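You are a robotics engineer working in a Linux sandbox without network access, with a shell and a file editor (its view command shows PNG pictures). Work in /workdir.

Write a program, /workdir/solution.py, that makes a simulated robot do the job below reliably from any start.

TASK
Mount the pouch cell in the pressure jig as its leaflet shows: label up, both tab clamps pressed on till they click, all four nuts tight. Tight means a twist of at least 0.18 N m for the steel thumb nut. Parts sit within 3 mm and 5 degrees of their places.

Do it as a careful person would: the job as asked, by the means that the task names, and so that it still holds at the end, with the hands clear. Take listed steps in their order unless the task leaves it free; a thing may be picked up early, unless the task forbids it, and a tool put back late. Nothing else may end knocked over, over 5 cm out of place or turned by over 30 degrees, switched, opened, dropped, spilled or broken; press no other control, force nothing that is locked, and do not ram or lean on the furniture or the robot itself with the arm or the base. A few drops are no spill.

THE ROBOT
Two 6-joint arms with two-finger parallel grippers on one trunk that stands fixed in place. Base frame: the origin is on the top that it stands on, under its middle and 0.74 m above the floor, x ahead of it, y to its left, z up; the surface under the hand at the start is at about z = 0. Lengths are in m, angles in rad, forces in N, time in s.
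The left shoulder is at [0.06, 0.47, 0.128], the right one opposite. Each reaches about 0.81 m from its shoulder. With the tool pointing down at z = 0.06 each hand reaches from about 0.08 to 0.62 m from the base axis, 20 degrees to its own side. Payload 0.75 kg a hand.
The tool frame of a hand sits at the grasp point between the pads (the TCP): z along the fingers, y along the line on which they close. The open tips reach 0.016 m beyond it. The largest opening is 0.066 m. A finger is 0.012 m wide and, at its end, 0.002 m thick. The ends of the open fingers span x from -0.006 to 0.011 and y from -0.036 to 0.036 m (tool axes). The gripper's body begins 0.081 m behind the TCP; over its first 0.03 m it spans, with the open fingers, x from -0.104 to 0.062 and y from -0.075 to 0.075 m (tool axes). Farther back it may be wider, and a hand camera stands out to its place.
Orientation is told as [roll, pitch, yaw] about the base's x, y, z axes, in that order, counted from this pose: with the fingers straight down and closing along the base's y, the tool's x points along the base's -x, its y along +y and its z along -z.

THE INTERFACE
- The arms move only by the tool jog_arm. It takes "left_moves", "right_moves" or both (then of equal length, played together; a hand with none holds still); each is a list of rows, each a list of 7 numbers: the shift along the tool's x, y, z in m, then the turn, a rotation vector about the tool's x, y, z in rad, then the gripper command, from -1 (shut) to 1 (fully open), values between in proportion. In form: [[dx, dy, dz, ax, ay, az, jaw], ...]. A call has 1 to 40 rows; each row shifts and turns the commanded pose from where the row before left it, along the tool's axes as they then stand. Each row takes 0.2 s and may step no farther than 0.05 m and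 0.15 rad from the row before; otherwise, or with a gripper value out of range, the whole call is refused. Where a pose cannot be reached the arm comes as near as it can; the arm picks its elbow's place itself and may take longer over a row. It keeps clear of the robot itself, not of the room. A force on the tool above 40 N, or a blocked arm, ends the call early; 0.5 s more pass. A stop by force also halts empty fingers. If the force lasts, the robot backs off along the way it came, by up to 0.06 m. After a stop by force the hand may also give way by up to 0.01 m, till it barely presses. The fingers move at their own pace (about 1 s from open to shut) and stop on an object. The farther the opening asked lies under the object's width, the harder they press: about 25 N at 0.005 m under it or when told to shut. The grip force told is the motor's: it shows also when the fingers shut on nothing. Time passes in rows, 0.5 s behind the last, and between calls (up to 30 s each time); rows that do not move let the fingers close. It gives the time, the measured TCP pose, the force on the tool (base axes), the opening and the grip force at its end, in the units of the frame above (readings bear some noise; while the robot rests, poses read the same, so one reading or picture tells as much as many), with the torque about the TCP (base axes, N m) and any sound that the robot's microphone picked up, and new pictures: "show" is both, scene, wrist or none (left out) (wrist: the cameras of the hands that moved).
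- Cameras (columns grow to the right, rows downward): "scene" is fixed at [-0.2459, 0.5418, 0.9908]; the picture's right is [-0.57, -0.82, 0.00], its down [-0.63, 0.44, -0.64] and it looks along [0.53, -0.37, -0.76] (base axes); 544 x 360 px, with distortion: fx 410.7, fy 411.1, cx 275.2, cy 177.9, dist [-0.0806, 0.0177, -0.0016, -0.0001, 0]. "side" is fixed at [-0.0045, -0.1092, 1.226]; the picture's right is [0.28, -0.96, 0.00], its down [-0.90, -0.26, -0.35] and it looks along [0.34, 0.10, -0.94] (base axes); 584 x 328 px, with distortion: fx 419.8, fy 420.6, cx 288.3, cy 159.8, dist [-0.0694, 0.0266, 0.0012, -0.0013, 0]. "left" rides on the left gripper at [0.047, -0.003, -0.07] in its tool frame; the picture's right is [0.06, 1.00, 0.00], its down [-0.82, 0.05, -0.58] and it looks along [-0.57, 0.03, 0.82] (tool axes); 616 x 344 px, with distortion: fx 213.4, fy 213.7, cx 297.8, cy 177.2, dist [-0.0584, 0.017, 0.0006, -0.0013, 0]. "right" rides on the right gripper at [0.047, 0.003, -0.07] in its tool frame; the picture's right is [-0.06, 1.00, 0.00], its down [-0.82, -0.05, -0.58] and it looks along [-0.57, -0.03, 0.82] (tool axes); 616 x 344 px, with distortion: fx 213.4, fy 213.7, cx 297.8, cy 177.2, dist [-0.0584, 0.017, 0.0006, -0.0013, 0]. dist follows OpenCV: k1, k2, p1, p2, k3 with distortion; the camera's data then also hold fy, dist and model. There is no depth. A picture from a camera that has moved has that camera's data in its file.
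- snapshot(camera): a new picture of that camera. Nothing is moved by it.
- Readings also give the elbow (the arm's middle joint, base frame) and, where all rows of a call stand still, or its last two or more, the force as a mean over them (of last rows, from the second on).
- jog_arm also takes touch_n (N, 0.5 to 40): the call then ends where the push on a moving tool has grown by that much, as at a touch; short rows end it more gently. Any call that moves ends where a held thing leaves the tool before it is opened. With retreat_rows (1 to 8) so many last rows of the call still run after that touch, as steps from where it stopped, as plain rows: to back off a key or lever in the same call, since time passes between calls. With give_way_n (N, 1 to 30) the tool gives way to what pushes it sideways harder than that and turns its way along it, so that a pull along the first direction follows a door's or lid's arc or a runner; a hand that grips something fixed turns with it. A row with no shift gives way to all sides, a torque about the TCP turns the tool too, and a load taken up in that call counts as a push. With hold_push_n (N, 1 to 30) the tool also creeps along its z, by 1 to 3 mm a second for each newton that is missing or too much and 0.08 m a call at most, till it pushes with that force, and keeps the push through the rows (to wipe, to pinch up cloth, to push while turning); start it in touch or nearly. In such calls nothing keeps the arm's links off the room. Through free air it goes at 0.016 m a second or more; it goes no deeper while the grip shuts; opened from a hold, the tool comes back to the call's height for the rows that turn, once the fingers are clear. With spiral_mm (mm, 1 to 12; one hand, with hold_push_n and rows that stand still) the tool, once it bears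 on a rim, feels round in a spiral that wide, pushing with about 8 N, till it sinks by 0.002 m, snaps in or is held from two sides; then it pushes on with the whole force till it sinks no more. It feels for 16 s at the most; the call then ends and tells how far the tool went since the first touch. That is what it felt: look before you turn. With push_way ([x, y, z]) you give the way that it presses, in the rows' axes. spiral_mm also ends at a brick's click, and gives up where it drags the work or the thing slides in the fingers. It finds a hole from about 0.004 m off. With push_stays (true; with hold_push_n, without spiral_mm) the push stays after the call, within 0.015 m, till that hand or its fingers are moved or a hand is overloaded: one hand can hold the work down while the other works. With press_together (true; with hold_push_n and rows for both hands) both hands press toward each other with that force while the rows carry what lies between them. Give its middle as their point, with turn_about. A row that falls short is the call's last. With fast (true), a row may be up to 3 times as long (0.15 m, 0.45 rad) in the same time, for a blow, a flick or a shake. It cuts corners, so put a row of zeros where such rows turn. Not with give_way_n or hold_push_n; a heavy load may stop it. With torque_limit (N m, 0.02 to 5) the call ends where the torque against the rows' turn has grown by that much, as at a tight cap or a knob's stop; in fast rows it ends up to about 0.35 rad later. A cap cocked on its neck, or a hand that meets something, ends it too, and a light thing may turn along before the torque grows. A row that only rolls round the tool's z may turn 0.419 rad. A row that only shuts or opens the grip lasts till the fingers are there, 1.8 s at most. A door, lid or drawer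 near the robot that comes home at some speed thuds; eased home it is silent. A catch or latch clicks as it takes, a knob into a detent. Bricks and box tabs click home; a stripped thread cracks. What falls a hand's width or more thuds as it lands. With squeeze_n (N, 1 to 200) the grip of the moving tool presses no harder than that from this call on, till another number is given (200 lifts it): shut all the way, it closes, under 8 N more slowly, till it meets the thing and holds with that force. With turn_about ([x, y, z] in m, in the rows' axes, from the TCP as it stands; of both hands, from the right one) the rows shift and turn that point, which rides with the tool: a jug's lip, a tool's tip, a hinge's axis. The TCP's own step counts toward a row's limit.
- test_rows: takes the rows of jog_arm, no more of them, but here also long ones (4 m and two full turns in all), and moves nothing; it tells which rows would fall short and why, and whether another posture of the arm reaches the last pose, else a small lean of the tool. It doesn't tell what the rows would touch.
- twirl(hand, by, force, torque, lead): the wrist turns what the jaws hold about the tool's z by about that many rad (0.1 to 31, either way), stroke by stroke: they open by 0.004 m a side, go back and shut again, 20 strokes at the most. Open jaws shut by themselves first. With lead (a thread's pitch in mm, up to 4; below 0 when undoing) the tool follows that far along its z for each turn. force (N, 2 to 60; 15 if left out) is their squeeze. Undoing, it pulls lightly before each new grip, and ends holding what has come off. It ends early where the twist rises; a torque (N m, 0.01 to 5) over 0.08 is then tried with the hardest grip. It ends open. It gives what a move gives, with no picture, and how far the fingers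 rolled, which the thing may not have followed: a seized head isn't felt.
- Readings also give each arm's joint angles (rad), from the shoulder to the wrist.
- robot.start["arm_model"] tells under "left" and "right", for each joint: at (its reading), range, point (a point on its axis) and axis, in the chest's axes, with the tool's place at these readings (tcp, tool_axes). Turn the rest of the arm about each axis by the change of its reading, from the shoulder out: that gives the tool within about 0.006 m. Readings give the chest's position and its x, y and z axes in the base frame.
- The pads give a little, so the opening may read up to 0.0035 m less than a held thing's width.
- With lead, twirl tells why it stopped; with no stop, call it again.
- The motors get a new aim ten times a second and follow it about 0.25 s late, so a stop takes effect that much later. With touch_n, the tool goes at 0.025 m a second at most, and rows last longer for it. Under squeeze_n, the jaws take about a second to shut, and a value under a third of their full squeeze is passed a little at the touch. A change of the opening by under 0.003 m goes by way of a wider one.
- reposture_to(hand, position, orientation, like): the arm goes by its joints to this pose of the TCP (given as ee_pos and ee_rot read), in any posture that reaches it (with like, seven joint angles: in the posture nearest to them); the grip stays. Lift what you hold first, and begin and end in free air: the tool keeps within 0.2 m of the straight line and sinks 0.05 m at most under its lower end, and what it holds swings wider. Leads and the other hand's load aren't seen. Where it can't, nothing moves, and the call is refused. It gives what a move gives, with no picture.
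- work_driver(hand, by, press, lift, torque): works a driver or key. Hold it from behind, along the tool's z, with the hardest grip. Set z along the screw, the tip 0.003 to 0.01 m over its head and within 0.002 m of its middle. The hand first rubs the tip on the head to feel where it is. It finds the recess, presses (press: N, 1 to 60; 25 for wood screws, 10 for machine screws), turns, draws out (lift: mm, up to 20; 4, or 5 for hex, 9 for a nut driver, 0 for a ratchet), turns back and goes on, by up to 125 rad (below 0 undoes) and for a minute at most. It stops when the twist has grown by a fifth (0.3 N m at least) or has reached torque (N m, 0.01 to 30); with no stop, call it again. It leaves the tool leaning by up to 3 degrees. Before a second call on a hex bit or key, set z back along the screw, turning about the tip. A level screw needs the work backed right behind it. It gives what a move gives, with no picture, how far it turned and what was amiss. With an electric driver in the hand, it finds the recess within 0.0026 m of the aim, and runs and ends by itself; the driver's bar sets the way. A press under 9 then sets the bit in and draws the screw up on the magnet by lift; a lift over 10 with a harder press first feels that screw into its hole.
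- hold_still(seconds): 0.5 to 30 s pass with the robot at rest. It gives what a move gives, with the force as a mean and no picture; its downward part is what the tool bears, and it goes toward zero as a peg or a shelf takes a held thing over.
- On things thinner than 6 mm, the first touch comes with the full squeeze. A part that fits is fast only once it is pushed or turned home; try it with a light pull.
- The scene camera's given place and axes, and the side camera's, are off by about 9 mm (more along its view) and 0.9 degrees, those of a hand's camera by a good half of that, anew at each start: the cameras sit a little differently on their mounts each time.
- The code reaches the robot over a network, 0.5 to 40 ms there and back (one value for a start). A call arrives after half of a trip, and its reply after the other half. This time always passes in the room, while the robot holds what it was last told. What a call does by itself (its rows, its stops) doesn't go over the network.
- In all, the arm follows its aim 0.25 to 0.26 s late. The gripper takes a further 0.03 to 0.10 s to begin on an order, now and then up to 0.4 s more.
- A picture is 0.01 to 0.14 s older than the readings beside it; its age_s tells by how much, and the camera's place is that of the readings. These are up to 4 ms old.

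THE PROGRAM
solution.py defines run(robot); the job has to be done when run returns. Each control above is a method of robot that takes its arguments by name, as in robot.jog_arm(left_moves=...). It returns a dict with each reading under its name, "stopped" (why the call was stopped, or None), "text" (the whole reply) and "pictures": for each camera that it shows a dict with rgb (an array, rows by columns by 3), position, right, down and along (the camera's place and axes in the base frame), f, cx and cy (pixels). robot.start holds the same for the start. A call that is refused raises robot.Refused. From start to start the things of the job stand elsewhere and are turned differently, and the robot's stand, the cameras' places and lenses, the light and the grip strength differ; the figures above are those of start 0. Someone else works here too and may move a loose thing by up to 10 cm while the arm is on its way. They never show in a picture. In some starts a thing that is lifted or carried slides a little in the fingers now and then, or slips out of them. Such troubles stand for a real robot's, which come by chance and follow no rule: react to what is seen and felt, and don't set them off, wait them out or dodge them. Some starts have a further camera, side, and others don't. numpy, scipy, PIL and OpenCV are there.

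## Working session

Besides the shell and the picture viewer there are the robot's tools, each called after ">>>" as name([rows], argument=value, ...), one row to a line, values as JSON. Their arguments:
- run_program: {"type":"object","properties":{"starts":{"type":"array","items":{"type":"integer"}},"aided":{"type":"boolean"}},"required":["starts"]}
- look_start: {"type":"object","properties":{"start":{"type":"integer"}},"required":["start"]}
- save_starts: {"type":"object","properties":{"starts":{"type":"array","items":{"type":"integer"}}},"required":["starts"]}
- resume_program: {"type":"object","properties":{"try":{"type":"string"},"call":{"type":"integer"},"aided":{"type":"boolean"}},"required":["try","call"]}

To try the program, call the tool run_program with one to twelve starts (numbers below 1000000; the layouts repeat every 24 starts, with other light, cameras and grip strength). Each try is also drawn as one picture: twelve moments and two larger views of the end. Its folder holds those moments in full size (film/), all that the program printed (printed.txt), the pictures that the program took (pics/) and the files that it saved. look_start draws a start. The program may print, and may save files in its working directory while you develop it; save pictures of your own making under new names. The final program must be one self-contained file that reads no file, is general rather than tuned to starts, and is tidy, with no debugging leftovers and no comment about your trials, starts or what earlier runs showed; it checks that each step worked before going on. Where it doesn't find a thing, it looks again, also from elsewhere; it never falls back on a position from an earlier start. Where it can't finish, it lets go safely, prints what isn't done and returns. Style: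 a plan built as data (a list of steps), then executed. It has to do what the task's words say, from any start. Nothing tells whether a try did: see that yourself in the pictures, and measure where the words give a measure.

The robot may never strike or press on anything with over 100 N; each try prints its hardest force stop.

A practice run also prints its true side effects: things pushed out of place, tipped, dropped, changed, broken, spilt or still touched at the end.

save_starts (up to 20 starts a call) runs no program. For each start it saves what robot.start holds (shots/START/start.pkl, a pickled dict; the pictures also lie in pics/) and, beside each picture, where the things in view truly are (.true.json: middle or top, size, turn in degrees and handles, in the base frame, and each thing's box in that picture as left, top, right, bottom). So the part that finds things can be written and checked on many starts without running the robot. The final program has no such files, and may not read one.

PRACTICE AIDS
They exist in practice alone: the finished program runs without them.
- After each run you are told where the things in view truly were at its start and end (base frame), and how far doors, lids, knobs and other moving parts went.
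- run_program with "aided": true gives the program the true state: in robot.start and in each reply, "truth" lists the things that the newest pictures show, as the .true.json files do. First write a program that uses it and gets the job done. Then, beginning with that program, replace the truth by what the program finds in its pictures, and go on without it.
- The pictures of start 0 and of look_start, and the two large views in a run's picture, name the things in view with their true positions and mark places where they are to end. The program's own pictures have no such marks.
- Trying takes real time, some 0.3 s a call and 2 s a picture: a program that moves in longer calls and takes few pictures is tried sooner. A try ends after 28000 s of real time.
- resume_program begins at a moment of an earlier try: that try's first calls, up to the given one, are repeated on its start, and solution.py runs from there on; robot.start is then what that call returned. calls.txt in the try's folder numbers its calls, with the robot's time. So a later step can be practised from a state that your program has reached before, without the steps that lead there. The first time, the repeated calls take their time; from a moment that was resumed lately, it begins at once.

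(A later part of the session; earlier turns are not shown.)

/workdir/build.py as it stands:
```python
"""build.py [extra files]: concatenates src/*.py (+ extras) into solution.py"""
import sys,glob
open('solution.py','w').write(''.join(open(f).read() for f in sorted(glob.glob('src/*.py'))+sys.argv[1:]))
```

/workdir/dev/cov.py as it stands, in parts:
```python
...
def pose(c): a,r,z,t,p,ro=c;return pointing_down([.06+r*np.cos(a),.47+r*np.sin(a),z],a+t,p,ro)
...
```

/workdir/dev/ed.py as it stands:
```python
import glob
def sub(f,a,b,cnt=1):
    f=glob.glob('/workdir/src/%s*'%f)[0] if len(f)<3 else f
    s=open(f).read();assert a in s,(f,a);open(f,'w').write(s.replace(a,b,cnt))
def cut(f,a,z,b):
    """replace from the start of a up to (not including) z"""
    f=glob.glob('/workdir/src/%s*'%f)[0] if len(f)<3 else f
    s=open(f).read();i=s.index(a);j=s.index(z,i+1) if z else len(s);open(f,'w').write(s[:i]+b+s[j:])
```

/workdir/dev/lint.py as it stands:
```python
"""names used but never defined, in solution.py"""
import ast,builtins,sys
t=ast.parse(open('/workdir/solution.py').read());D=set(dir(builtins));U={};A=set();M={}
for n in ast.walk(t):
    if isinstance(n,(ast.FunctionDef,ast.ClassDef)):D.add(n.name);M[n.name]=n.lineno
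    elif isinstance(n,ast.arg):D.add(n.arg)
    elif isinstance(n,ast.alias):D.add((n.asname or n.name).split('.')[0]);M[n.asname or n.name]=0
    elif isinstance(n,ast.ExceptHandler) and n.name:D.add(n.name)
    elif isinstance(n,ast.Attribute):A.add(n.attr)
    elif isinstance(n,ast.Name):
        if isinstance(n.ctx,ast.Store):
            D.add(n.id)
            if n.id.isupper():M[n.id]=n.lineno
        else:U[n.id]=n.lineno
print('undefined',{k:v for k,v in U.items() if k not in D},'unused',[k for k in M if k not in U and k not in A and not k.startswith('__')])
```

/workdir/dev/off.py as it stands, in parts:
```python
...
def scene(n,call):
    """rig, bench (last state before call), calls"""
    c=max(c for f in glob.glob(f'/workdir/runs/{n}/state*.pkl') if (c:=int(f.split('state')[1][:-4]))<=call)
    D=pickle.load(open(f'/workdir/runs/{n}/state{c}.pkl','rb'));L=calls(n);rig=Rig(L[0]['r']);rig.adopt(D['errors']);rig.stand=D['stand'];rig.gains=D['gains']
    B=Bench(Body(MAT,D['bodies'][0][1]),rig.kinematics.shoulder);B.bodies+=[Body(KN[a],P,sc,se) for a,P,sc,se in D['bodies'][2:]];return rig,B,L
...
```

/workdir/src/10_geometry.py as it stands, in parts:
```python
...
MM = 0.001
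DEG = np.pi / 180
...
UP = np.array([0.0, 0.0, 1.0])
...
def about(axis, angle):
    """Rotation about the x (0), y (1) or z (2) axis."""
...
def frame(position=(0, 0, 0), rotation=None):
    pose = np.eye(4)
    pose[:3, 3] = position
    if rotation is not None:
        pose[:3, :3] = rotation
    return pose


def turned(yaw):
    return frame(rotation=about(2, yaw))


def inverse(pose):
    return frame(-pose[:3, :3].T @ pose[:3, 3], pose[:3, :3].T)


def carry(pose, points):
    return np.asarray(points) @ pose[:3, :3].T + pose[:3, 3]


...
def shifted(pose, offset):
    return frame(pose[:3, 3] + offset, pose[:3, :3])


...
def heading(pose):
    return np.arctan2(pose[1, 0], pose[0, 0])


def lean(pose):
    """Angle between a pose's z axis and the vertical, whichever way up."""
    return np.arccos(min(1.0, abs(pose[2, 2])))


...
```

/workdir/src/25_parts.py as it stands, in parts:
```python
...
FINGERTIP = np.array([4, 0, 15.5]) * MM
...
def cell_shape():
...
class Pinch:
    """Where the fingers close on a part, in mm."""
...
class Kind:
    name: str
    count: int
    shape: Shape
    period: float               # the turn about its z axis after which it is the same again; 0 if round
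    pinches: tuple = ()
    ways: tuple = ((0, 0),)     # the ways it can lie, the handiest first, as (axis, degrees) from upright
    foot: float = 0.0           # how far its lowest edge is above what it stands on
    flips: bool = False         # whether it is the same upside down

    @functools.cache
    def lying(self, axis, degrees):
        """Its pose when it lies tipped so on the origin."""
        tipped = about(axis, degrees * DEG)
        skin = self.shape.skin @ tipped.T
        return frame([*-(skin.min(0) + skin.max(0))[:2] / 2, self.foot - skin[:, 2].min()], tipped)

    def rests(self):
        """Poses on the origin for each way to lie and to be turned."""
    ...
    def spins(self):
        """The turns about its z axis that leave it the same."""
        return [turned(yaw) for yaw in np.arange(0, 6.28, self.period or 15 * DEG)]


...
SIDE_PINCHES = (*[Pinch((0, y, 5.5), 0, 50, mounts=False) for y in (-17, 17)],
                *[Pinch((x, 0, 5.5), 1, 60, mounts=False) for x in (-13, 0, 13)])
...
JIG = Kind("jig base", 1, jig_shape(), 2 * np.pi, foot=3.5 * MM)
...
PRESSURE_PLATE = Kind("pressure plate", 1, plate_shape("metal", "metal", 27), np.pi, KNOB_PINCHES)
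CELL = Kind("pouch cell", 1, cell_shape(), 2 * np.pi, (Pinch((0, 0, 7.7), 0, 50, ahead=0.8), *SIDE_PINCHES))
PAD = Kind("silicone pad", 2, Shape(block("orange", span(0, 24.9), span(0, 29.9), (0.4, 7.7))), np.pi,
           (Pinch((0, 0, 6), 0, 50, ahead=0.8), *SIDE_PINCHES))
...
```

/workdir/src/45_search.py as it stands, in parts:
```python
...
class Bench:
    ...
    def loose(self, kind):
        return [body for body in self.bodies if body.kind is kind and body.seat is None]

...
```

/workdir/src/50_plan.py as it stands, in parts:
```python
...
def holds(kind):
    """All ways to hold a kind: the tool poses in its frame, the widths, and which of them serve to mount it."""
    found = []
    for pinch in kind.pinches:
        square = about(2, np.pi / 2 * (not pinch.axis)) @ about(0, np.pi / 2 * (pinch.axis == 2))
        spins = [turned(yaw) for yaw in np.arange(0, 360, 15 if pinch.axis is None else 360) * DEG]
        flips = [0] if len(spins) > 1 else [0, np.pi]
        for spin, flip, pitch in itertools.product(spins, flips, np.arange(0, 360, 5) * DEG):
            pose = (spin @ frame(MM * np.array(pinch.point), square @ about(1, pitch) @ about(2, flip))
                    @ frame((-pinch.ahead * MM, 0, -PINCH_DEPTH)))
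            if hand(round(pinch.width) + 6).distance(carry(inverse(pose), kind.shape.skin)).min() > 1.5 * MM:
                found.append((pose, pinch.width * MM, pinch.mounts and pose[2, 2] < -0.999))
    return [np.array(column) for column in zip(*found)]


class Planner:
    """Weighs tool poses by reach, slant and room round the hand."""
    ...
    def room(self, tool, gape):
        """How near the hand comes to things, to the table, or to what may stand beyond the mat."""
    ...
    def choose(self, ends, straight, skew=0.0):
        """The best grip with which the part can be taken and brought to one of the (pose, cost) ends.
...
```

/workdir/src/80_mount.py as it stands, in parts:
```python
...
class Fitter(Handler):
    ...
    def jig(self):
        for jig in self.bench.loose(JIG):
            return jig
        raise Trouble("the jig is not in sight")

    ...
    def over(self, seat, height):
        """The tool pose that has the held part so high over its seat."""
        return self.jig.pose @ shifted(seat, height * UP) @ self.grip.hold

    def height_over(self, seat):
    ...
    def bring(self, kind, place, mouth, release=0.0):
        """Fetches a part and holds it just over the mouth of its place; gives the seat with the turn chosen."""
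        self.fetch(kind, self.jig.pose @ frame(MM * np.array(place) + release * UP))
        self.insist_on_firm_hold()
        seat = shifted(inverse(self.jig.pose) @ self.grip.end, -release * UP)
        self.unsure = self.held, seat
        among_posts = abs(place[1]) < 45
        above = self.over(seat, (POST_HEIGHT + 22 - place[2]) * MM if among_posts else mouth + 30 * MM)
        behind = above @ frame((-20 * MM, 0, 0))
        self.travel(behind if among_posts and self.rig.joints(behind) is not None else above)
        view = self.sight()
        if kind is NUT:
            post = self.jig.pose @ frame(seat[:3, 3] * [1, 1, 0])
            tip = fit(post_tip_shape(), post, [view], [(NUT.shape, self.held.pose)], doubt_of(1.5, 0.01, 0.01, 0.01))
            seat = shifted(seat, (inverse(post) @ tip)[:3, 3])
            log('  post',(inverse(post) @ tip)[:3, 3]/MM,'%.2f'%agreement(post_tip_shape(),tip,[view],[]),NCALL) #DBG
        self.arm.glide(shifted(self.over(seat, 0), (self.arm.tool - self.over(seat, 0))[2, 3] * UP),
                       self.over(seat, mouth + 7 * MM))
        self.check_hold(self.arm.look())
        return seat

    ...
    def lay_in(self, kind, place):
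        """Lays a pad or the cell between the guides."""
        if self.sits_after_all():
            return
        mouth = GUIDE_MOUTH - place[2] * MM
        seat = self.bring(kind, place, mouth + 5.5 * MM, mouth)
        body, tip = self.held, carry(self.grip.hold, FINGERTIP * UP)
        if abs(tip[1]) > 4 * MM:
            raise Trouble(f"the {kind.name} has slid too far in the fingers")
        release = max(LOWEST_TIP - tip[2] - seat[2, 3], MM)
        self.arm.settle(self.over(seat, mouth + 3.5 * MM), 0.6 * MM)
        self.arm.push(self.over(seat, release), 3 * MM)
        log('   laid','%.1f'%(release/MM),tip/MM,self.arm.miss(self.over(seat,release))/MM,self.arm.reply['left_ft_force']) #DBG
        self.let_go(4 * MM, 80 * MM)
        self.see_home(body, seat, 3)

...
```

```bash
cd /workdir && cat > dev/e1.py <<'E'
from ed import *
sub('25','''    flips: bool = False         # whether it is the same upside down
''','''    flips: bool = False         # whether it is the same upside down
    dip: float = 0.0            # it is brought to its seat tipped by this angle about its x axis
''')
sub('25','''CELL = Kind("pouch cell", 1, cell_shape(), 2 * np.pi, (Pinch((0, 0, 7.7), 0, 50, ahead=0.8), *SIDE_PINCHES))
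''','''# The cell is let go with its thin tabs dipped toward the terminals, so that they come down gently.
CELL = Kind("pouch cell", 1, cell_shape(), 2 * np.pi, (Pinch((0, 0, 7.7), 0, 50, ahead=0.8), *SIDE_PINCHES),
            dip=5 * DEG)
''')
sub('50','''                found.append((pose, pinch.width * MM, pinch.mounts and pose[2, 2] < -0.999))
''','''                upright = about(0, kind.dip)[2] @ pose[:3, 2] < -0.999
                found.append((pose, pinch.width * MM, pinch.mounts and upright))
''')
sub('80','''        return self.jig.pose @ shifted(seat, height * UP) @ self.grip.hold
''','''        return self.jig.pose @ seat @ frame(height * UP, about(0, self.held.kind.dip)) @ self.grip.hold
''')
sub('80','''frame(MM * np.array(place) + release * UP))
''','''frame(MM * np.array(place) + release * UP, about(0, kind.dip)))
''')
sub('80','''        seat = shifted(inverse(self.jig.pose) @ self.grip.end, -release * UP)
''','''        seat = frame(MM * np.array(place)) @ turned(heading(inverse(self.jig.pose) @ self.grip.end))
''')
sub('80','mouth + 3.5 * MM), 0.6','mouth + 4.5 * MM), 0.6')
E
cd dev && python e1.py && cd .. && grep -n -A3 "^def heading\|^def lean\|^def frame" src/10*; python build.py dev/rec.py && python dev/lint.py; cd dev; python - <<'E'
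from off import *
import time
for s in (72,73,75,91):
    rig,B,L=scene('033_start%d'%s,44);jig=B.loose(JIG)[0];o=[]
    for kind,z in ((CELL,22),):
        b=B.loose(kind)[0];P=Planner(rig,B,b);seat=jig.pose@frame((0,0,z*MM),about(0,kind.dip));t=time.time()
        g=P.choose([(seat@sp,0) for sp in kind.spins()],True)
        print(s,g.cost,P.room(g.end@g.hold,.054)/MM,lean(g.end@g.hold)/DEG,carry(g.hold,FINGERTIP*UP)/MM,carry(inverse(jig.pose)@g.end,np.array([16,-66,4.7])*MM)/MM,holds(kind)[2].sum())
E
```

```text
43:def frame(position=(0, 0, 0), rotation=None):
44-    pose = np.eye(4)
45-    pose[:3, 3] = position
46-    if rotation is not None:
--
93:def heading(pose):
94-    return np.arctan2(pose[1, 0], pose[0, 0])
95-
96-
97:def lean(pose):
98-    """Angle between a pose's z axis and the vertical, whichever way up."""
99-    return np.arccos(min(1.0, abs(pose[2, 2])))
100-
undefined {} unused ['LOG']
72 0.3357984038583562 2.800547983497381 0.14326353351308174 [-0.   0.4  3.6] [ 16.  -66.2  20.9] 2
73 0.6387633371008399 2.800547983497381 0.12144547627774907 [0.  0.4 3.6] [ 16.  -66.2  20.9] 2
75 0.5295305145497154 2.800547983497381 0.08410128164566105 [-0.   0.4  3.6] [ 16.  -66.2  20.9] 2
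91 0.6186816980030856 2.800547983497381 0.08729707252381728 [0.  0.4 3.6] [ 16.  -66.2  20.9] 2
```

>>> run_program(starts=[76,77,78,79,80,81,83,85,87,93,94,95], aided=true)

```text
start 76: the program ran to its end; ended at 1658 s after 1028 calls; force stops 0; side effects: none; picture: runs/035_start76/film.png
truly, at the start (base frame, m): jig base middle [0.3, 0.208, 0.056], turned 167.0 degrees; silicone pad middle [0.129, 0.176, 0.004], turned 170.0 degrees; silicone pad middle [0.27, 0.44, 0.01], turned -90.0 degrees; pouch cell middle [0.371, 0.434, 0.011], turned -119.0 degrees; pressure plate middle [0.475, 0.28, 0.02], turned -90.0 degrees; black top plate middle [0.482, 0.077, 0.021], turned -179.0 degrees; blue spring middle [0.107, 0.313, 0.015], turned 110.0 degrees; blue spring middle [0.177, 0.07, 0.015], turned 118.0 degrees; blue spring middle [0.359, -0.042, 0.021], turned -136.0 degrees; blue spring middle [0.42, -0.014, 0.021], turned -139.0 degrees; black tab clamp middle [0.507, -0.099, 0.014], turned 154.0 degrees; red tab clamp middle [0.531, 0.449, 0.016], turned 149.0 degrees; steel thumb nut middle [0.269, -0.034, 0.013], turned 178.0 degrees; steel thumb nut middle [0.269, 0.057, 0.013], turned -110.0 degrees; steel thumb nut middle [0.363, 0.076, 0.013], turned 35.0 degrees; steel thumb nut middle [0.204, -0.007, 0.01], turned 135.0 degrees
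truly, at the end (base frame, m): jig base middle [0.299, 0.208, 0.056], turned 166.0 degrees; silicone pad middle [0.293, 0.187, 0.025], turned 166.0 degrees; silicone pad middle [0.294, 0.186, 0.043], turned 166.0 degrees; pouch cell middle [0.298, 0.204, 0.034], turned 166.0 degrees; pressure plate middle [0.294, 0.186, 0.06], turned 166.0 degrees; black top plate middle [0.294, 0.186, 0.1], turned 166.0 degrees; blue spring middle [0.237, 0.169, 0.07], turned 98.0 degrees; blue spring middle [0.349, 0.203, 0.07], turned 144.0 degrees; blue spring middle [0.252, 0.228, 0.07], turned -126.0 degrees; blue spring middle [0.335, 0.145, 0.07], turned -151.0 degrees; black tab clamp middle [0.326, 0.249, 0.041], turned 166.0 degrees; red tab clamp middle [0.295, 0.257, 0.041], turned 167.0 degrees; steel thumb nut middle [0.238, 0.17, 0.1], turned 166.0 degrees; steel thumb nut middle [0.349, 0.204, 0.1], turned -136.0 degrees; steel thumb nut middle [0.252, 0.228, 0.1], turned -87.0 degrees; steel thumb nut middle [0.335, 0.145, 0.1], turned 4.0 degrees
press on the black clamp: there is no way to grip the black tab clamp
All four nuts resist a twist of 0.23 N m.
The cell is mounted.

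start 77: the program ran to its end; ended at 1429 s after 910 calls; force stops 0; side effects: none; picture: runs/035_start77/film.png
truly, at the start (base frame, m): jig base middle [0.297, 0.21, 0.056], turned -90.0 degrees; silicone pad middle [0.135, 0.352, 0.004], turned -4.0 degrees; silicone pad middle [0.27, 0.44, 0.01], turned -90.0 degrees; pouch cell middle [0.393, 0.453, 0.011], turned 65.0 degrees; pressure plate middle [0.459, 0.271, 0.02], turned -169.0 degrees; black top plate middle [0.475, 0.12, 0.021], turned -90.0 degrees; blue spring middle [0.126, 0.172, 0.015], turned 17.0 degrees; blue spring middle [0.215, -0.094, 0.015], turned 159.0 degrees; blue spring middle [0.408, 0.122, 0.021], turned 123.0 degrees; blue spring middle [0.281, -0.062, 0.021], turned -177.0 degrees; black tab clamp middle [0.192, 0.115, 0.014], turned 81.0 degrees; red tab clamp middle [0.498, 0.419, 0.016], turned -76.0 degrees; steel thumb nut middle [0.554, -0.041, 0.007], turned 101.0 degrees; steel thumb nut middle [0.17, 0.18, 0.007], turned 163.0 degrees; steel thumb nut middle [0.297, 0.312, 0.013], turned -23.0 degrees; steel thumb nut middle [0.358, -0.038, 0.013], turned -163.0 degrees
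truly, at the end (base frame, m): jig base middle [0.298, 0.209, 0.056], turned -90.0 degrees; silicone pad middle [0.321, 0.209, 0.044], turned 90.0 degrees; pouch cell middle [0.302, 0.209, 0.035], turned -90.0 degrees; pressure plate middle [0.322, 0.209, 0.061], turned 90.0 degrees; black top plate middle [0.322, 0.209, 0.1], turned -91.0 degrees; blue spring middle [0.292, 0.26, 0.07], turned 52.0 degrees; blue spring middle [0.35, 0.159, 0.07], turned -169.0 degrees; blue spring middle [0.352, 0.259, 0.07], turned 79.0 degrees; blue spring middle [0.291, 0.16, 0.07], turned 140.0 degrees; black tab clamp middle [0.253, 0.226, 0.041], turned -90.0 degrees; red tab clamp middle [0.252, 0.194, 0.041], turned -91.0 degrees; steel thumb nut middle [0.291, 0.159, 0.1], turned 121.0 degrees; steel thumb nut middle [0.351, 0.259, 0.1], turned -120.0 degrees; steel thumb nut middle [0.351, 0.159, 0.1], turned 58.0 degrees; steel thumb nut middle [0.291, 0.259, 0.1], turned -170.0 degrees; grey t-shirt middle [0.37, -0.468, 0.03], its own corners (two of the hem, then the upper outer ends) [[0.424, -0.538, 0.005], [0.407, -0.556, 0.006], [0.341, -0.51, 0.005], [0.358, -0.532, 0.005]], the middle of its top edge [0.337, -0.41, 0.032], 14% lying open
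screw on nut 2: the arm did not get through: stopped in row 8 (left hand): the held thing left the tool; the commanded pose is now the measured one
All four nuts resist a twist of 0.24 N m.
The cell is mounted.

start 78: the program ran to its end; ended at 1844 s after 1135 calls; force stops 0; side effects: none; picture: runs/035_start78/film.png
truly, at the start (base frame, m): jig base middle [0.271, 0.173, 0.056], turned -90.0 degrees; silicone pad middle [0.189, 0.364, 0.008], turned 171.0 degrees; silicone pad middle [0.251, 0.442, 0.01], turned 175.0 degrees; pouch cell middle [0.353, 0.346, 0.011], turned 180.0 degrees; pressure plate middle [0.475, 0.28, 0.02], turned -90.0 degrees; black top plate middle [0.475, 0.12, 0.021], turned -90.0 degrees; blue spring middle [0.245, 0.335, 0.021], turned 168.0 degrees; blue spring middle [0.21, -0.096, 0.007], turned 163.0 degrees; blue spring middle [0.17, 0.186, 0.015], turned -156.0 degrees; blue spring middle [0.497, -0.077, 0.021], turned 109.0 degrees; black tab clamp middle [0.633, -0.031, 0.01], turned 57.0 degrees; red tab clamp middle [0.55, 0.359, 0.01], turned -154.0 degrees; steel thumb nut middle [0.091, 0.239, 0.007], turned -93.0 degrees; steel thumb nut middle [0.368, -0.067, 0.013], turned -77.0 degrees; steel thumb nut middle [0.397, 0.245, 0.013], turned 173.0 degrees; steel thumb nut middle [0.118, 0.052, 0.007], turned 79.0 degrees
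truly, at the end (base frame, m): jig base middle [0.27, 0.174, 0.056], turned -90.0 degrees; silicone pad middle [0.292, 0.174, 0.025], turned 91.0 degrees; silicone pad middle [0.292, 0.174, 0.043], turned -90.0 degrees; pouch cell middle [0.275, 0.174, 0.034], turned -90.0 degrees; pressure plate middle [0.293, 0.174, 0.061], turned -90.0 degrees; black top plate middle [0.293, 0.174, 0.1], turned -90.0 degrees; blue spring middle [0.263, 0.223, 0.07], turned 158.0 degrees; blue spring middle [0.323, 0.224, 0.07], turned -79.0 degrees; blue spring middle [0.323, 0.123, 0.07], turned 159.0 degrees; blue spring middle [0.263, 0.124, 0.07], turned -130.0 degrees; black tab clamp middle [0.224, 0.19, 0.041], turned -90.0 degrees; red tab clamp middle [0.224, 0.158, 0.041], turned -89.0 degrees; steel thumb nut middle [0.323, 0.124, 0.1], turned -123.0 degrees; steel thumb nut middle [0.323, 0.224, 0.1], turned -161.0 degrees; steel thumb nut middle [0.263, 0.224, 0.1], turned 69.0 degrees; steel thumb nut middle [0.263, 0.124, 0.1], turned -45.0 degrees
press on the black clamp: there is no way to grip the black tab clamp
press on the black clamp: there is no way to grip the black tab clamp
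press on the black clamp: there is no way to grip the black tab clamp
press on the black clamp: there is no way to grip the black tab clamp
put on spring 3: the fingers do not get down round the spring
All four nuts resist a twist of 0.23 N m.
The cell is mounted.

start 79: the program ran to its end; ended at 1579 s after 991 calls; force stops 0; side effects: none; picture: runs/035_start79/film.png
truly, at the start (base frame, m): jig base middle [0.297, 0.21, 0.056], turned -90.0 degrees; silicone pad middle [0.356, 0.428, 0.01], turned -41.0 degrees; silicone pad middle [0.257, 0.318, 0.01], turned 89.0 degrees; pouch cell middle [0.118, 0.238, 0.005], turned -87.0 degrees; pressure plate middle [0.455, 0.31, 0.02], turned -6.0 degrees; black top plate middle [0.491, 0.146, 0.021], turned 45.0 degrees; blue spring middle [0.191, -0.036, 0.015], turned -37.0 degrees; blue spring middle [0.196, 0.144, 0.015], turned -89.0 degrees; blue spring middle [0.314, -0.066, 0.021], turned 76.0 degrees; blue spring middle [0.216, 0.076, 0.021], turned -96.0 degrees; black tab clamp middle [0.397, -0.09, 0.01], turned 111.0 degrees; red tab clamp middle [0.489, 0.402, 0.016], turned -78.0 degrees; steel thumb nut middle [0.305, 0.115, 0.013], turned -4.0 degrees; steel thumb nut middle [0.085, 0.012, 0.007], turned 40.0 degrees; steel thumb nut middle [0.266, 0.045, 0.013], turned -98.0 degrees; steel thumb nut middle [0.402, 0.02, 0.013], turned 163.0 degrees
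truly, at the end (base frame, m): jig base middle [0.298, 0.21, 0.056], turned -90.0 degrees; silicone pad middle [0.32, 0.21, 0.025], turned -90.0 degrees; silicone pad middle [0.32, 0.21, 0.043], turned -90.0 degrees; pouch cell middle [0.302, 0.21, 0.034], turned -90.0 degrees; pressure plate middle [0.321, 0.21, 0.061], turned -90.0 degrees; black top plate middle [0.321, 0.21, 0.1], turned 90.0 degrees; black tab clamp middle [0.252, 0.226, 0.041], turned -90.0 degrees; red tab clamp middle [0.252, 0.194, 0.041], turned -90.0 degrees; steel thumb nut middle [0.29, 0.26, 0.1], turned -85.0 degrees; steel thumb nut middle [0.35, 0.26, 0.1], turned -100.0 degrees; steel thumb nut middle [0.35, 0.16, 0.1], turned -177.0 degrees; steel thumb nut middle [0.29, 0.16, 0.1], turned 116.0 degrees; jig kit board middle [0.375, 0.21, 0.01], turned -90.0 degrees; grey t-shirt middle [0.37, -0.468, 0.03], its own corners (two of the hem, then the upper outer ends) [[0.424, -0.538, 0.005], [0.407, -0.556, 0.006], [0.341, -0.51, 0.005], [0.358, -0.532, 0.005]], the middle of its top edge [0.337, -0.41, 0.032], 14% lying open; laundry basket middle [0.375, -0.35, 0.042], turned -90.0 degrees; teal t-shirt middle [0.351, -0.265, 0.031], its own corners (two of the hem, then the upper outer ends) [[0.385, -0.35, 0.063], [0.339, -0.342, 0.021], [0.515, -0.314, 0.032], [0.288, -0.35, 0.039]], the middle of its top edge [0.398, -0.311, 0.006], 15% lying open
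press on the black clamp: the black tab clamp is no longer where it was
All four nuts resist a twist of 0.23 N m.
The cell is mounted.

start 80: the program ran to its end; ended at 1416 s after 895 calls; force stops 0; side effects: none; picture: runs/035_start80/film.png
truly, at the start (base frame, m): jig base middle [0.196, 0.199, 0.053], turned -3.0 degrees; silicone pad middle [0.098, 0.335, 0.004], turned -156.0 degrees; silicone pad middle [0.362, 0.315, 0.01], turned 154.0 degrees; pouch cell middle [0.375, 0.46, 0.011], turned 86.0 degrees; pressure plate middle [0.457, 0.315, 0.02], turned 92.0 degrees; black top plate middle [0.475, 0.12, 0.021], turned -90.0 degrees; blue spring middle [0.31, 0.063, 0.021], turned 59.0 degrees; blue spring middle [0.41, 0.199, 0.021], turned 115.0 degrees; blue spring middle [0.24, 0.296, 0.021], turned -78.0 degrees; blue spring middle [0.557, -0.067, 0.015], turned -56.0 degrees; black tab clamp middle [0.216, -0.035, 0.016], turned 13.0 degrees; red tab clamp middle [0.498, 0.419, 0.017], turned 147.0 degrees; steel thumb nut middle [0.506, -0.069, 0.013], turned -159.0 degrees; steel thumb nut middle [0.384, 0.114, 0.013], turned 110.0 degrees; steel thumb nut middle [0.192, 0.062, 0.007], turned -27.0 degrees; steel thumb nut middle [0.302, 0.015, 0.013], turned 17.0 degrees
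truly, at the end (base frame, m): jig base middle [0.193, 0.198, 0.053], turned -7.0 degrees; silicone pad middle [0.196, 0.219, 0.041], turned 173.0 degrees; silicone pad middle [0.197, 0.219, 0.023], turned -7.0 degrees; pouch cell middle [0.194, 0.202, 0.032], turned -7.0 degrees; pressure plate middle [0.194, 0.22, 0.058], turned -7.0 degrees; black top plate middle [0.192, 0.22, 0.098], turned 173.0 degrees; blue spring middle [0.149, 0.255, 0.065], turned 63.0 degrees; blue spring middle [0.247, 0.244, 0.071], turned 105.0 degrees; blue spring middle [0.141, 0.197, 0.065], turned -61.0 degrees; blue spring middle [0.24, 0.184, 0.071], turned -120.0 degrees; black tab clamp middle [0.172, 0.154, 0.037], turned -7.0 degrees; red tab clamp middle [0.204, 0.15, 0.039], turned -4.0 degrees; steel thumb nut middle [0.147, 0.256, 0.095], turned -180.0 degrees; steel thumb nut middle [0.246, 0.244, 0.101], turned 141.0 degrees; steel thumb nut middle [0.239, 0.184, 0.101], turned -43.0 degrees; steel thumb nut middle [0.14, 0.196, 0.095], turned -18.0 degrees
All four nuts resist a twist of 0.23 N m.
The cell is mounted.

start 81: the program ran to its end; ended at 1496 s after 951 calls; force stops 0; side effects: none; picture: runs/035_start81/film.png
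truly, at the start (base frame, m): jig base middle [0.298, 0.21, 0.056], turned -90.0 degrees; silicone pad middle [0.19, 0.428, 0.008], turned -172.0 degrees; silicone pad middle [0.309, 0.441, 0.01], turned 99.0 degrees; pouch cell middle [0.176, 0.211, 0.005], turned 4.0 degrees; pressure plate middle [0.491, 0.345, 0.02], turned 88.0 degrees; black top plate middle [0.475, 0.12, 0.021], turned -90.0 degrees; blue spring middle [0.563, 0.175, 0.007], turned 92.0 degrees; blue spring middle [0.163, 0.11, 0.015], turned -40.0 degrees; blue spring middle [0.537, -0.058, 0.021], turned -92.0 degrees; blue spring middle [0.408, -0.095, 0.007], turned 0.0 degrees; black tab clamp middle [0.208, -0.028, 0.013], turned -66.0 degrees; red tab clamp middle [0.387, 0.383, 0.016], turned -68.0 degrees; steel thumb nut middle [0.526, 0.02, 0.013], turned -123.0 degrees; steel thumb nut middle [0.272, -0.072, 0.013], turned -47.0 degrees; steel thumb nut middle [0.191, 0.316, 0.007], turned -174.0 degrees; steel thumb nut middle [0.411, -0.005, 0.013], turned 83.0 degrees
truly, at the end (base frame, m): jig base middle [0.298, 0.21, 0.056], turned -91.0 degrees; silicone pad middle [0.321, 0.209, 0.025], turned 89.0 degrees; silicone pad middle [0.321, 0.21, 0.043], turned 89.0 degrees; pouch cell middle [0.302, 0.21, 0.034], turned -91.0 degrees; pressure plate middle [0.321, 0.21, 0.061], turned 89.0 degrees; black top plate middle [0.321, 0.21, 0.1], turned -91.0 degrees; blue spring middle [0.351, 0.26, 0.07], turned 64.0 degrees; blue spring middle [0.292, 0.26, 0.07], turned -24.0 degrees; blue spring middle [0.35, 0.159, 0.07], turned -159.0 degrees; blue spring middle [0.29, 0.161, 0.07], turned -157.0 degrees; black tab clamp middle [0.252, 0.227, 0.041], turned -89.0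 degrees; red tab clamp middle [0.252, 0.195, 0.041], turned -91.0 degrees; steel thumb nut middle [0.351, 0.259, 0.1], turned 39.0 degrees; steel thumb nut middle [0.29, 0.16, 0.1], turned -96.0 degrees; steel thumb nut middle [0.35, 0.159, 0.1], turned 79.0 degrees; steel thumb nut middle [0.291, 0.26, 0.1], turned -149.0 degrees
All four nuts resist a twist of 0.22 N m.
The cell is mounted.

start 83: the program ran to its end; ended at 1581 s after 1004 calls; force stops 0; side effects: none; picture: runs/035_start83/film.png
truly, at the start (base frame, m): jig base middle [0.295, 0.195, 0.056], turned 96.0 degrees; silicone pad middle [0.3, 0.067, 0.01], turned 3.0 degrees; silicone pad middle [0.187, 0.425, 0.008], turned -162.0 degrees; pouch cell middle [0.382, 0.455, 0.011], turned -105.0 degrees; pressure plate middle [0.492, 0.271, 0.02], turned 51.0 degrees; black top plate middle [0.475, 0.12, 0.021], turned -90.0 degrees; blue spring middle [0.191, 0.021, 0.015], turned 113.0 degrees; blue spring middle [0.261, -0.013, 0.021], turned -141.0 degrees; blue spring middle [0.428, 0.007, 0.021], turned 129.0 degrees; blue spring middle [0.363, -0.051, 0.021], turned -135.0 degrees; black tab clamp middle [0.477, 0.026, 0.016], turned -44.0 degrees; red tab clamp middle [0.36, 0.332, 0.016], turned -161.0 degrees; steel thumb nut middle [0.145, 0.11, 0.007], turned 66.0 degrees; steel thumb nut middle [0.529, -0.019, 0.013], turned 12.0 degrees; steel thumb nut middle [0.372, -0.007, 0.013], turned -1.0 degrees; steel thumb nut middle [0.504, -0.067, 0.013], turned -116.0 degrees
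truly, at the end (base frame, m): jig base middle [0.295, 0.196, 0.056], turned 95.0 degrees; silicone pad middle [0.273, 0.194, 0.025], turned 95.0 degrees; silicone pad middle [0.273, 0.194, 0.043], turned 95.0 degrees; pouch cell middle [0.291, 0.195, 0.034], turned 95.0 degrees; pressure plate middle [0.272, 0.193, 0.061], turned 94.0 degrees; black top plate middle [0.272, 0.194, 0.1], turned -85.0 degrees; blue spring middle [0.307, 0.146, 0.07], turned 118.0 degrees; blue spring middle [0.238, 0.24, 0.07], turned -125.0 degrees; blue spring middle [0.298, 0.246, 0.07], turned 118.0 degrees; blue spring middle [0.247, 0.141, 0.07], turned -113.0 degrees; black tab clamp middle [0.342, 0.184, 0.041], turned 95.0 degrees; red tab clamp middle [0.34, 0.215, 0.041], turned 96.0 degrees; steel thumb nut middle [0.239, 0.241, 0.1], turned 2.0 degrees; steel thumb nut middle [0.298, 0.246, 0.1], turned -51.0 degrees; steel thumb nut middle [0.307, 0.147, 0.1], turned -61.0 degrees; steel thumb nut middle [0.247, 0.141, 0.1], turned 113.0 degrees
press on the black clamp: the black tab clamp is no longer where it was
All four nuts resist a twist of 0.23 N m.
The cell is mounted.

start 85: the program ran to its end; ended at 1593 s after 945 calls; force stops 0; side effects: none; picture: runs/035_start85/film.png
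truly, at the start (base frame, m): jig base middle [0.18, 0.203, 0.053], turned -34.0 degrees; silicone pad middle [0.242, 0.361, 0.01], turned -180.0 degrees; silicone pad middle [0.27, 0.44, 0.01], turned -90.0 degrees; pouch cell middle [0.438, 0.389, 0.011], turned -92.0 degrees; pressure plate middle [0.475, 0.28, 0.02], turned -90.0 degrees; black top plate middle [0.475, 0.12, 0.021], turned -90.0 degrees; blue spring middle [0.155, 0.064, 0.015], turned 52.0 degrees; blue spring middle [0.325, 0.315, 0.021], turned 157.0 degrees; blue spring middle [0.399, 0.135, 0.021], turned -178.0 degrees; blue spring middle [0.381, 0.051, 0.021], turned -98.0 degrees; black tab clamp middle [0.527, 0.003, 0.016], turned 103.0 degrees; red tab clamp middle [0.19, 0.478, 0.01], turned 55.0 degrees; steel thumb nut middle [0.483, -0.052, 0.013], turned 140.0 degrees; steel thumb nut middle [0.395, 0.326, 0.013], turned -160.0 degrees; steel thumb nut middle [0.308, -0.085, 0.011], turned -142.0 degrees; steel thumb nut middle [0.318, 0.134, 0.013], turned -81.0 degrees
truly, at the end (base frame, m): jig base middle [0.179, 0.202, 0.053], turned -34.0 degrees; silicone pad middle [0.192, 0.22, 0.023], turned 146.0 degrees; silicone pad middle [0.191, 0.22, 0.041], turned 146.0 degrees; pouch cell middle [0.181, 0.205, 0.032], turned -34.0 degrees; pressure plate middle [0.191, 0.221, 0.058], turned 146.0 degrees; black top plate middle [0.189, 0.222, 0.097], turned -34.0 degrees; blue spring middle [0.248, 0.217, 0.07], turned 84.0 degrees; blue spring middle [0.132, 0.225, 0.065], turned 104.0 degrees; blue spring middle [0.215, 0.168, 0.069], turned -179.0 degrees; blue spring middle [0.166, 0.274, 0.066], turned -90.0 degrees; black tab clamp middle [0.14, 0.173, 0.036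], turned -35.0 degrees; red tab clamp middle [0.167, 0.155, 0.038], turned -34.0 degrees; steel thumb nut middle [0.214, 0.168, 0.099], turned 70.0 degrees; steel thumb nut middle [0.248, 0.218, 0.1], turned 87.0 degrees; steel thumb nut middle [0.165, 0.274, 0.096], turned 5.0 degrees; steel thumb nut middle [0.131, 0.224, 0.095], turned 153.0 degrees
press on the black clamp: the black tab clamp is no longer where it was
All four nuts resist a twist of 0.23 N m.
The cell is mounted.

start 87: the program ran to its end; ended at 1383 s after 866 calls; force stops 0; side effects: none; picture: runs/035_start87/film.png
truly, at the start (base frame, m): jig base middle [0.297, 0.21, 0.056], turned -90.0 degrees; silicone pad middle [0.306, 0.056, 0.01], turned -91.0 degrees; silicone pad middle [0.529, 0.379, 0.01], turned -95.0 degrees; pouch cell middle [0.379, 0.395, 0.011], turned -90.0 degrees; pressure plate middle [0.436, 0.271, 0.02], turned 95.0 degrees; black top plate middle [0.475, 0.12, 0.021], turned -90.0 degrees; blue spring middle [0.196, 0.364, 0.015], turned 179.0 degrees; blue spring middle [0.175, 0.261, 0.015], turned 32.0 degrees; blue spring middle [0.351, -0.055, 0.021], turned 128.0 degrees; blue spring middle [0.106, 0.149, 0.015], turned 111.0 degrees; black tab clamp middle [0.294, -0.101, 0.014], turned -156.0 degrees; red tab clamp middle [0.404, 0.475, 0.016], turned 48.0 degrees; steel thumb nut middle [0.23, -0.042, 0.013], turned -153.0 degrees; steel thumb nut middle [0.469, 0.028, 0.013], turned 111.0 degrees; steel thumb nut middle [0.467, -0.043, 0.013], turned -64.0 degrees; steel thumb nut middle [0.159, 0.036, 0.007], turned -176.0 degrees
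truly, at the end (base frame, m): jig base middle [0.297, 0.21, 0.056], turned -90.0 degrees; silicone pad middle [0.32, 0.211, 0.044], turned -90.0 degrees; silicone pad middle [0.32, 0.21, 0.026], turned -90.0 degrees; pouch cell middle [0.302, 0.211, 0.035], turned -90.0 degrees; pressure plate middle [0.32, 0.21, 0.061], turned 90.0 degrees; black top plate middle [0.32, 0.21, 0.1], turned -90.0 degrees; blue spring middle [0.29, 0.26, 0.07], turned 133.0 degrees; blue spring middle [0.289, 0.161, 0.07], turned 65.0 degrees; blue spring middle [0.349, 0.261, 0.07], turned 157.0 degrees; blue spring middle [0.349, 0.161, 0.07], turned 157.0 degrees; black tab clamp middle [0.251, 0.226, 0.041], turned -90.0 degrees; red tab clamp middle [0.251, 0.195, 0.041], turned -87.0 degrees; steel thumb nut middle [0.29, 0.26, 0.1], turned 170.0 degrees; steel thumb nut middle [0.349, 0.16, 0.1], turned -160.0 degrees; steel thumb nut middle [0.289, 0.16, 0.1], turned 48.0 degrees; steel thumb nut middle [0.35, 0.26, 0.1], turned -90.0 degrees
All four nuts resist a twist of 0.24 N m.
The cell is mounted.

start 93: the program ran to its end; ended at 1589 s after 1004 calls; force stops 0; side effects: none; picture: runs/035_start93/film.png
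truly, at the start (base frame, m): jig base middle [0.201, 0.203, 0.053], turned -12.0 degrees; silicone pad middle [0.4, 0.475, 0.01], turned 96.0 degrees; silicone pad middle [0.245, 0.339, 0.01], turned 119.0 degrees; pouch cell middle [0.379, 0.395, 0.011], turned -90.0 degrees; pressure plate middle [0.43, 0.282, 0.02], turned 74.0 degrees; black top plate middle [0.495, 0.095, 0.021], turned 1.0 degrees; blue spring middle [0.194, -0.011, 0.007], turned 100.0 degrees; blue spring middle [0.389, 0.068, 0.021], turned 101.0 degrees; blue spring middle [0.359, 0.106, 0.021], turned 144.0 degrees; blue spring middle [0.332, -0.036, 0.021], turned -158.0 degrees; black tab clamp middle [0.548, -0.062, 0.014], turned 0.0 degrees; red tab clamp middle [0.525, 0.474, 0.016], turned 81.0 degrees; steel thumb nut middle [0.53, 0.0, 0.013], turned 95.0 degrees; steel thumb nut middle [0.126, 0.074, 0.007], turned 98.0 degrees; steel thumb nut middle [0.429, -0.009, 0.013], turned -144.0 degrees; steel thumb nut middle [0.43, -0.057, 0.013], turned 176.0 degrees
truly, at the end (base frame, m): jig base middle [0.197, 0.204, 0.053], turned -15.0 degrees; silicone pad middle [0.203, 0.226, 0.023], turned -14.0 degrees; silicone pad middle [0.202, 0.226, 0.041], turned -15.0 degrees; pouch cell middle [0.198, 0.208, 0.032], turned -15.0 degrees; pressure plate middle [0.201, 0.226, 0.058], turned -15.0 degrees; black top plate middle [0.199, 0.227, 0.098], turned -15.0 degrees; blue spring middle [0.161, 0.267, 0.065], turned -126.0 degrees; blue spring middle [0.257, 0.242, 0.071], turned 98.0 degrees; blue spring middle [0.145, 0.21, 0.065], turned 110.0 degrees; blue spring middle [0.242, 0.184, 0.071], turned -126.0 degrees; black tab clamp middle [0.17, 0.163, 0.037], turned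 -15.0 degrees; red tab clamp middle [0.201, 0.155, 0.039], turned -15.0 degrees; steel thumb nut middle [0.159, 0.268, 0.095], turned -68.0 degrees; steel thumb nut middle [0.255, 0.243, 0.101], turned 55.0 degrees; steel thumb nut middle [0.144, 0.21, 0.095], turned 93.0 degrees; steel thumb nut middle [0.24, 0.185, 0.101], turned 44.0 degrees
All four nuts resist a twist of 0.23 N m.
The cell is mounted.

start 94: the program ran to its end; ended at 1614 s after 1302 calls; force stops 0; side effects: none; picture: runs/035_start94/film.png
truly, at the start (base frame, m): jig base middle [0.211, 0.185, 0.054], turned 97.0 degrees; silicone pad middle [0.27, 0.35, 0.01], turned -90.0 degrees; silicone pad middle [0.179, 0.345, 0.007], turned 126.0 degrees; pouch cell middle [0.206, 0.441, 0.011], turned 58.0 degrees; pressure plate middle [0.475, 0.28, 0.02], turned -90.0 degrees; black top plate middle [0.475, 0.12, 0.021], turned -90.0 degrees; blue spring middle [0.377, -0.095, 0.007], turned 0.0 degrees; blue spring middle [0.25, -0.05, 0.021], turned 75.0 degrees; blue spring middle [0.192, -0.075, 0.015], turned -149.0 degrees; blue spring middle [0.334, -0.05, 0.021], turned 97.0 degrees; black tab clamp middle [0.139, 0.015, 0.01], turned 92.0 degrees; red tab clamp middle [0.4, 0.35, 0.016], turned -90.0 degrees; steel thumb nut middle [0.549, -0.077, 0.01], turned -128.0 degrees; steel thumb nut middle [0.399, 0.124, 0.013], turned -43.0 degrees; steel thumb nut middle [0.425, -0.047, 0.013], turned 167.0 degrees; steel thumb nut middle [0.494, -0.065, 0.013], turned -12.0 degrees
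truly, at the end (base frame, m): jig base middle [0.149, 0.24, 0.053], turned 100.0 degrees; silicone pad middle [0.128, 0.235, 0.022], turned -79.0 degrees; silicone pad middle [0.103, 0.396, 0.004], turned 133.0 degrees; pouch cell middle [0.146, 0.239, 0.032], turned 100.0 degrees; pressure plate middle [0.475, 0.28, 0.02], turned -90.0 degrees; black top plate middle [0.475, 0.12, 0.021], turned -90.0 degrees; blue spring middle [0.377, -0.095, 0.007], turned 0.0 degrees; blue spring middle [0.251, -0.05, 0.021], turned 75.0 degrees; blue spring middle [0.192, -0.075, 0.015], turned -149.0 degrees; blue spring middle [0.334, -0.05, 0.021], turned 97.0 degrees; black tab clamp middle [0.198, 0.232, 0.04], turned 101.0 degrees; red tab clamp middle [0.192, 0.263, 0.04], turned 102.0 degrees; steel thumb nut middle [0.55, -0.077, 0.01], turned -128.0 degrees; steel thumb nut middle [0.399, 0.124, 0.013], turned -43.0 degrees; steel thumb nut middle [0.425, -0.047, 0.013], turned 167.0 degrees; steel thumb nut middle [0.494, -0.065, 0.013], turned -12.0 degrees
lay in the lower pad: the silicone pad is no longer where it was
lay in the upper pad: no loose silicone pad is in sight
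lay in the upper pad: no loose silicone pad is in sight
lay in the upper pad: no loose silicone pad is in sight
lay in the upper pad: no loose silicone pad is in sight
lay in the upper pad: no loose silicone pad is in sight
lay in the upper pad: no loose silicone pad is in sight
lay in the upper pad: no loose silicone pad is in sight
Not done: lay in the upper pad; put on the pressure plate; put on spring 1; put on spring 2; put on spring 3; put on spring 4; put on the top plate; screw on nut 1; screw on nut 2; screw on nut 3; screw on nut 4; tighten the nuts crosswise; see that both clamps hold

start 95: the program ran to its end; ended at 1462 s after 931 calls; force stops 0; side effects: none; picture: runs/035_start95/film.png
truly, at the start (base frame, m): jig base middle [0.297, 0.21, 0.056], turned -90.0 degrees; silicone pad middle [0.402, 0.407, 0.01], turned 77.0 degrees; silicone pad middle [0.207, 0.438, 0.01], turned -160.0 degrees; pouch cell middle [0.288, 0.444, 0.011], turned -177.0 degrees; pressure plate middle [0.475, 0.28, 0.02], turned -90.0 degrees; black top plate middle [0.322, -0.032, 0.021], turned -177.0 degrees; blue spring middle [0.109, -0.064, 0.015], turned 174.0 degrees; blue spring middle [0.227, 0.309, 0.021], turned 93.0 degrees; blue spring middle [0.344, 0.116, 0.021], turned -1.0 degrees; blue spring middle [0.168, 0.147, 0.015], turned -13.0 degrees; black tab clamp middle [0.329, 0.068, 0.016], turned 99.0 degrees; red tab clamp middle [0.568, 0.179, 0.01], turned -9.0 degrees; steel thumb nut middle [0.171, 0.248, 0.007], turned 74.0 degrees; steel thumb nut middle [0.425, 0.008, 0.013], turned -88.0 degrees; steel thumb nut middle [0.352, 0.307, 0.013], turned -45.0 degrees; steel thumb nut middle [0.216, 0.102, 0.013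], turned -39.0 degrees
truly, at the end (base frame, m): jig base middle [0.298, 0.21, 0.056], turned -91.0 degrees; silicone pad middle [0.32, 0.21, 0.025], turned 89.0 degrees; silicone pad middle [0.321, 0.21, 0.043], turned 90.0 degrees; pouch cell middle [0.303, 0.21, 0.034], turned -90.0 degrees; pressure plate middle [0.321, 0.21, 0.061], turned -90.0 degrees; black top plate middle [0.321, 0.211, 0.1], turned -91.0 degrees; blue spring middle [0.29, 0.161, 0.07], turned -157.0 degrees; blue spring middle [0.291, 0.261, 0.07], turned 115.0 degrees; blue spring middle [0.351, 0.16, 0.07], turned 13.0 degrees; black tab clamp middle [0.252, 0.227, 0.041], turned -90.0 degrees; red tab clamp middle [0.252, 0.195, 0.041], turned -88.0 degrees; steel thumb nut middle [0.351, 0.26, 0.1], turned -29.0 degrees; steel thumb nut middle [0.35, 0.16, 0.1], turned -157.0 degrees; steel thumb nut middle [0.291, 0.26, 0.1], turned -77.0 degrees; steel thumb nut middle [0.29, 0.16, 0.1], turned -154.0 degrees; jig kit board middle [0.375, 0.21, 0.01], turned -90.0 degrees
All four nuts resist a twist of 0.21 N m.
The cell is mounted.
```

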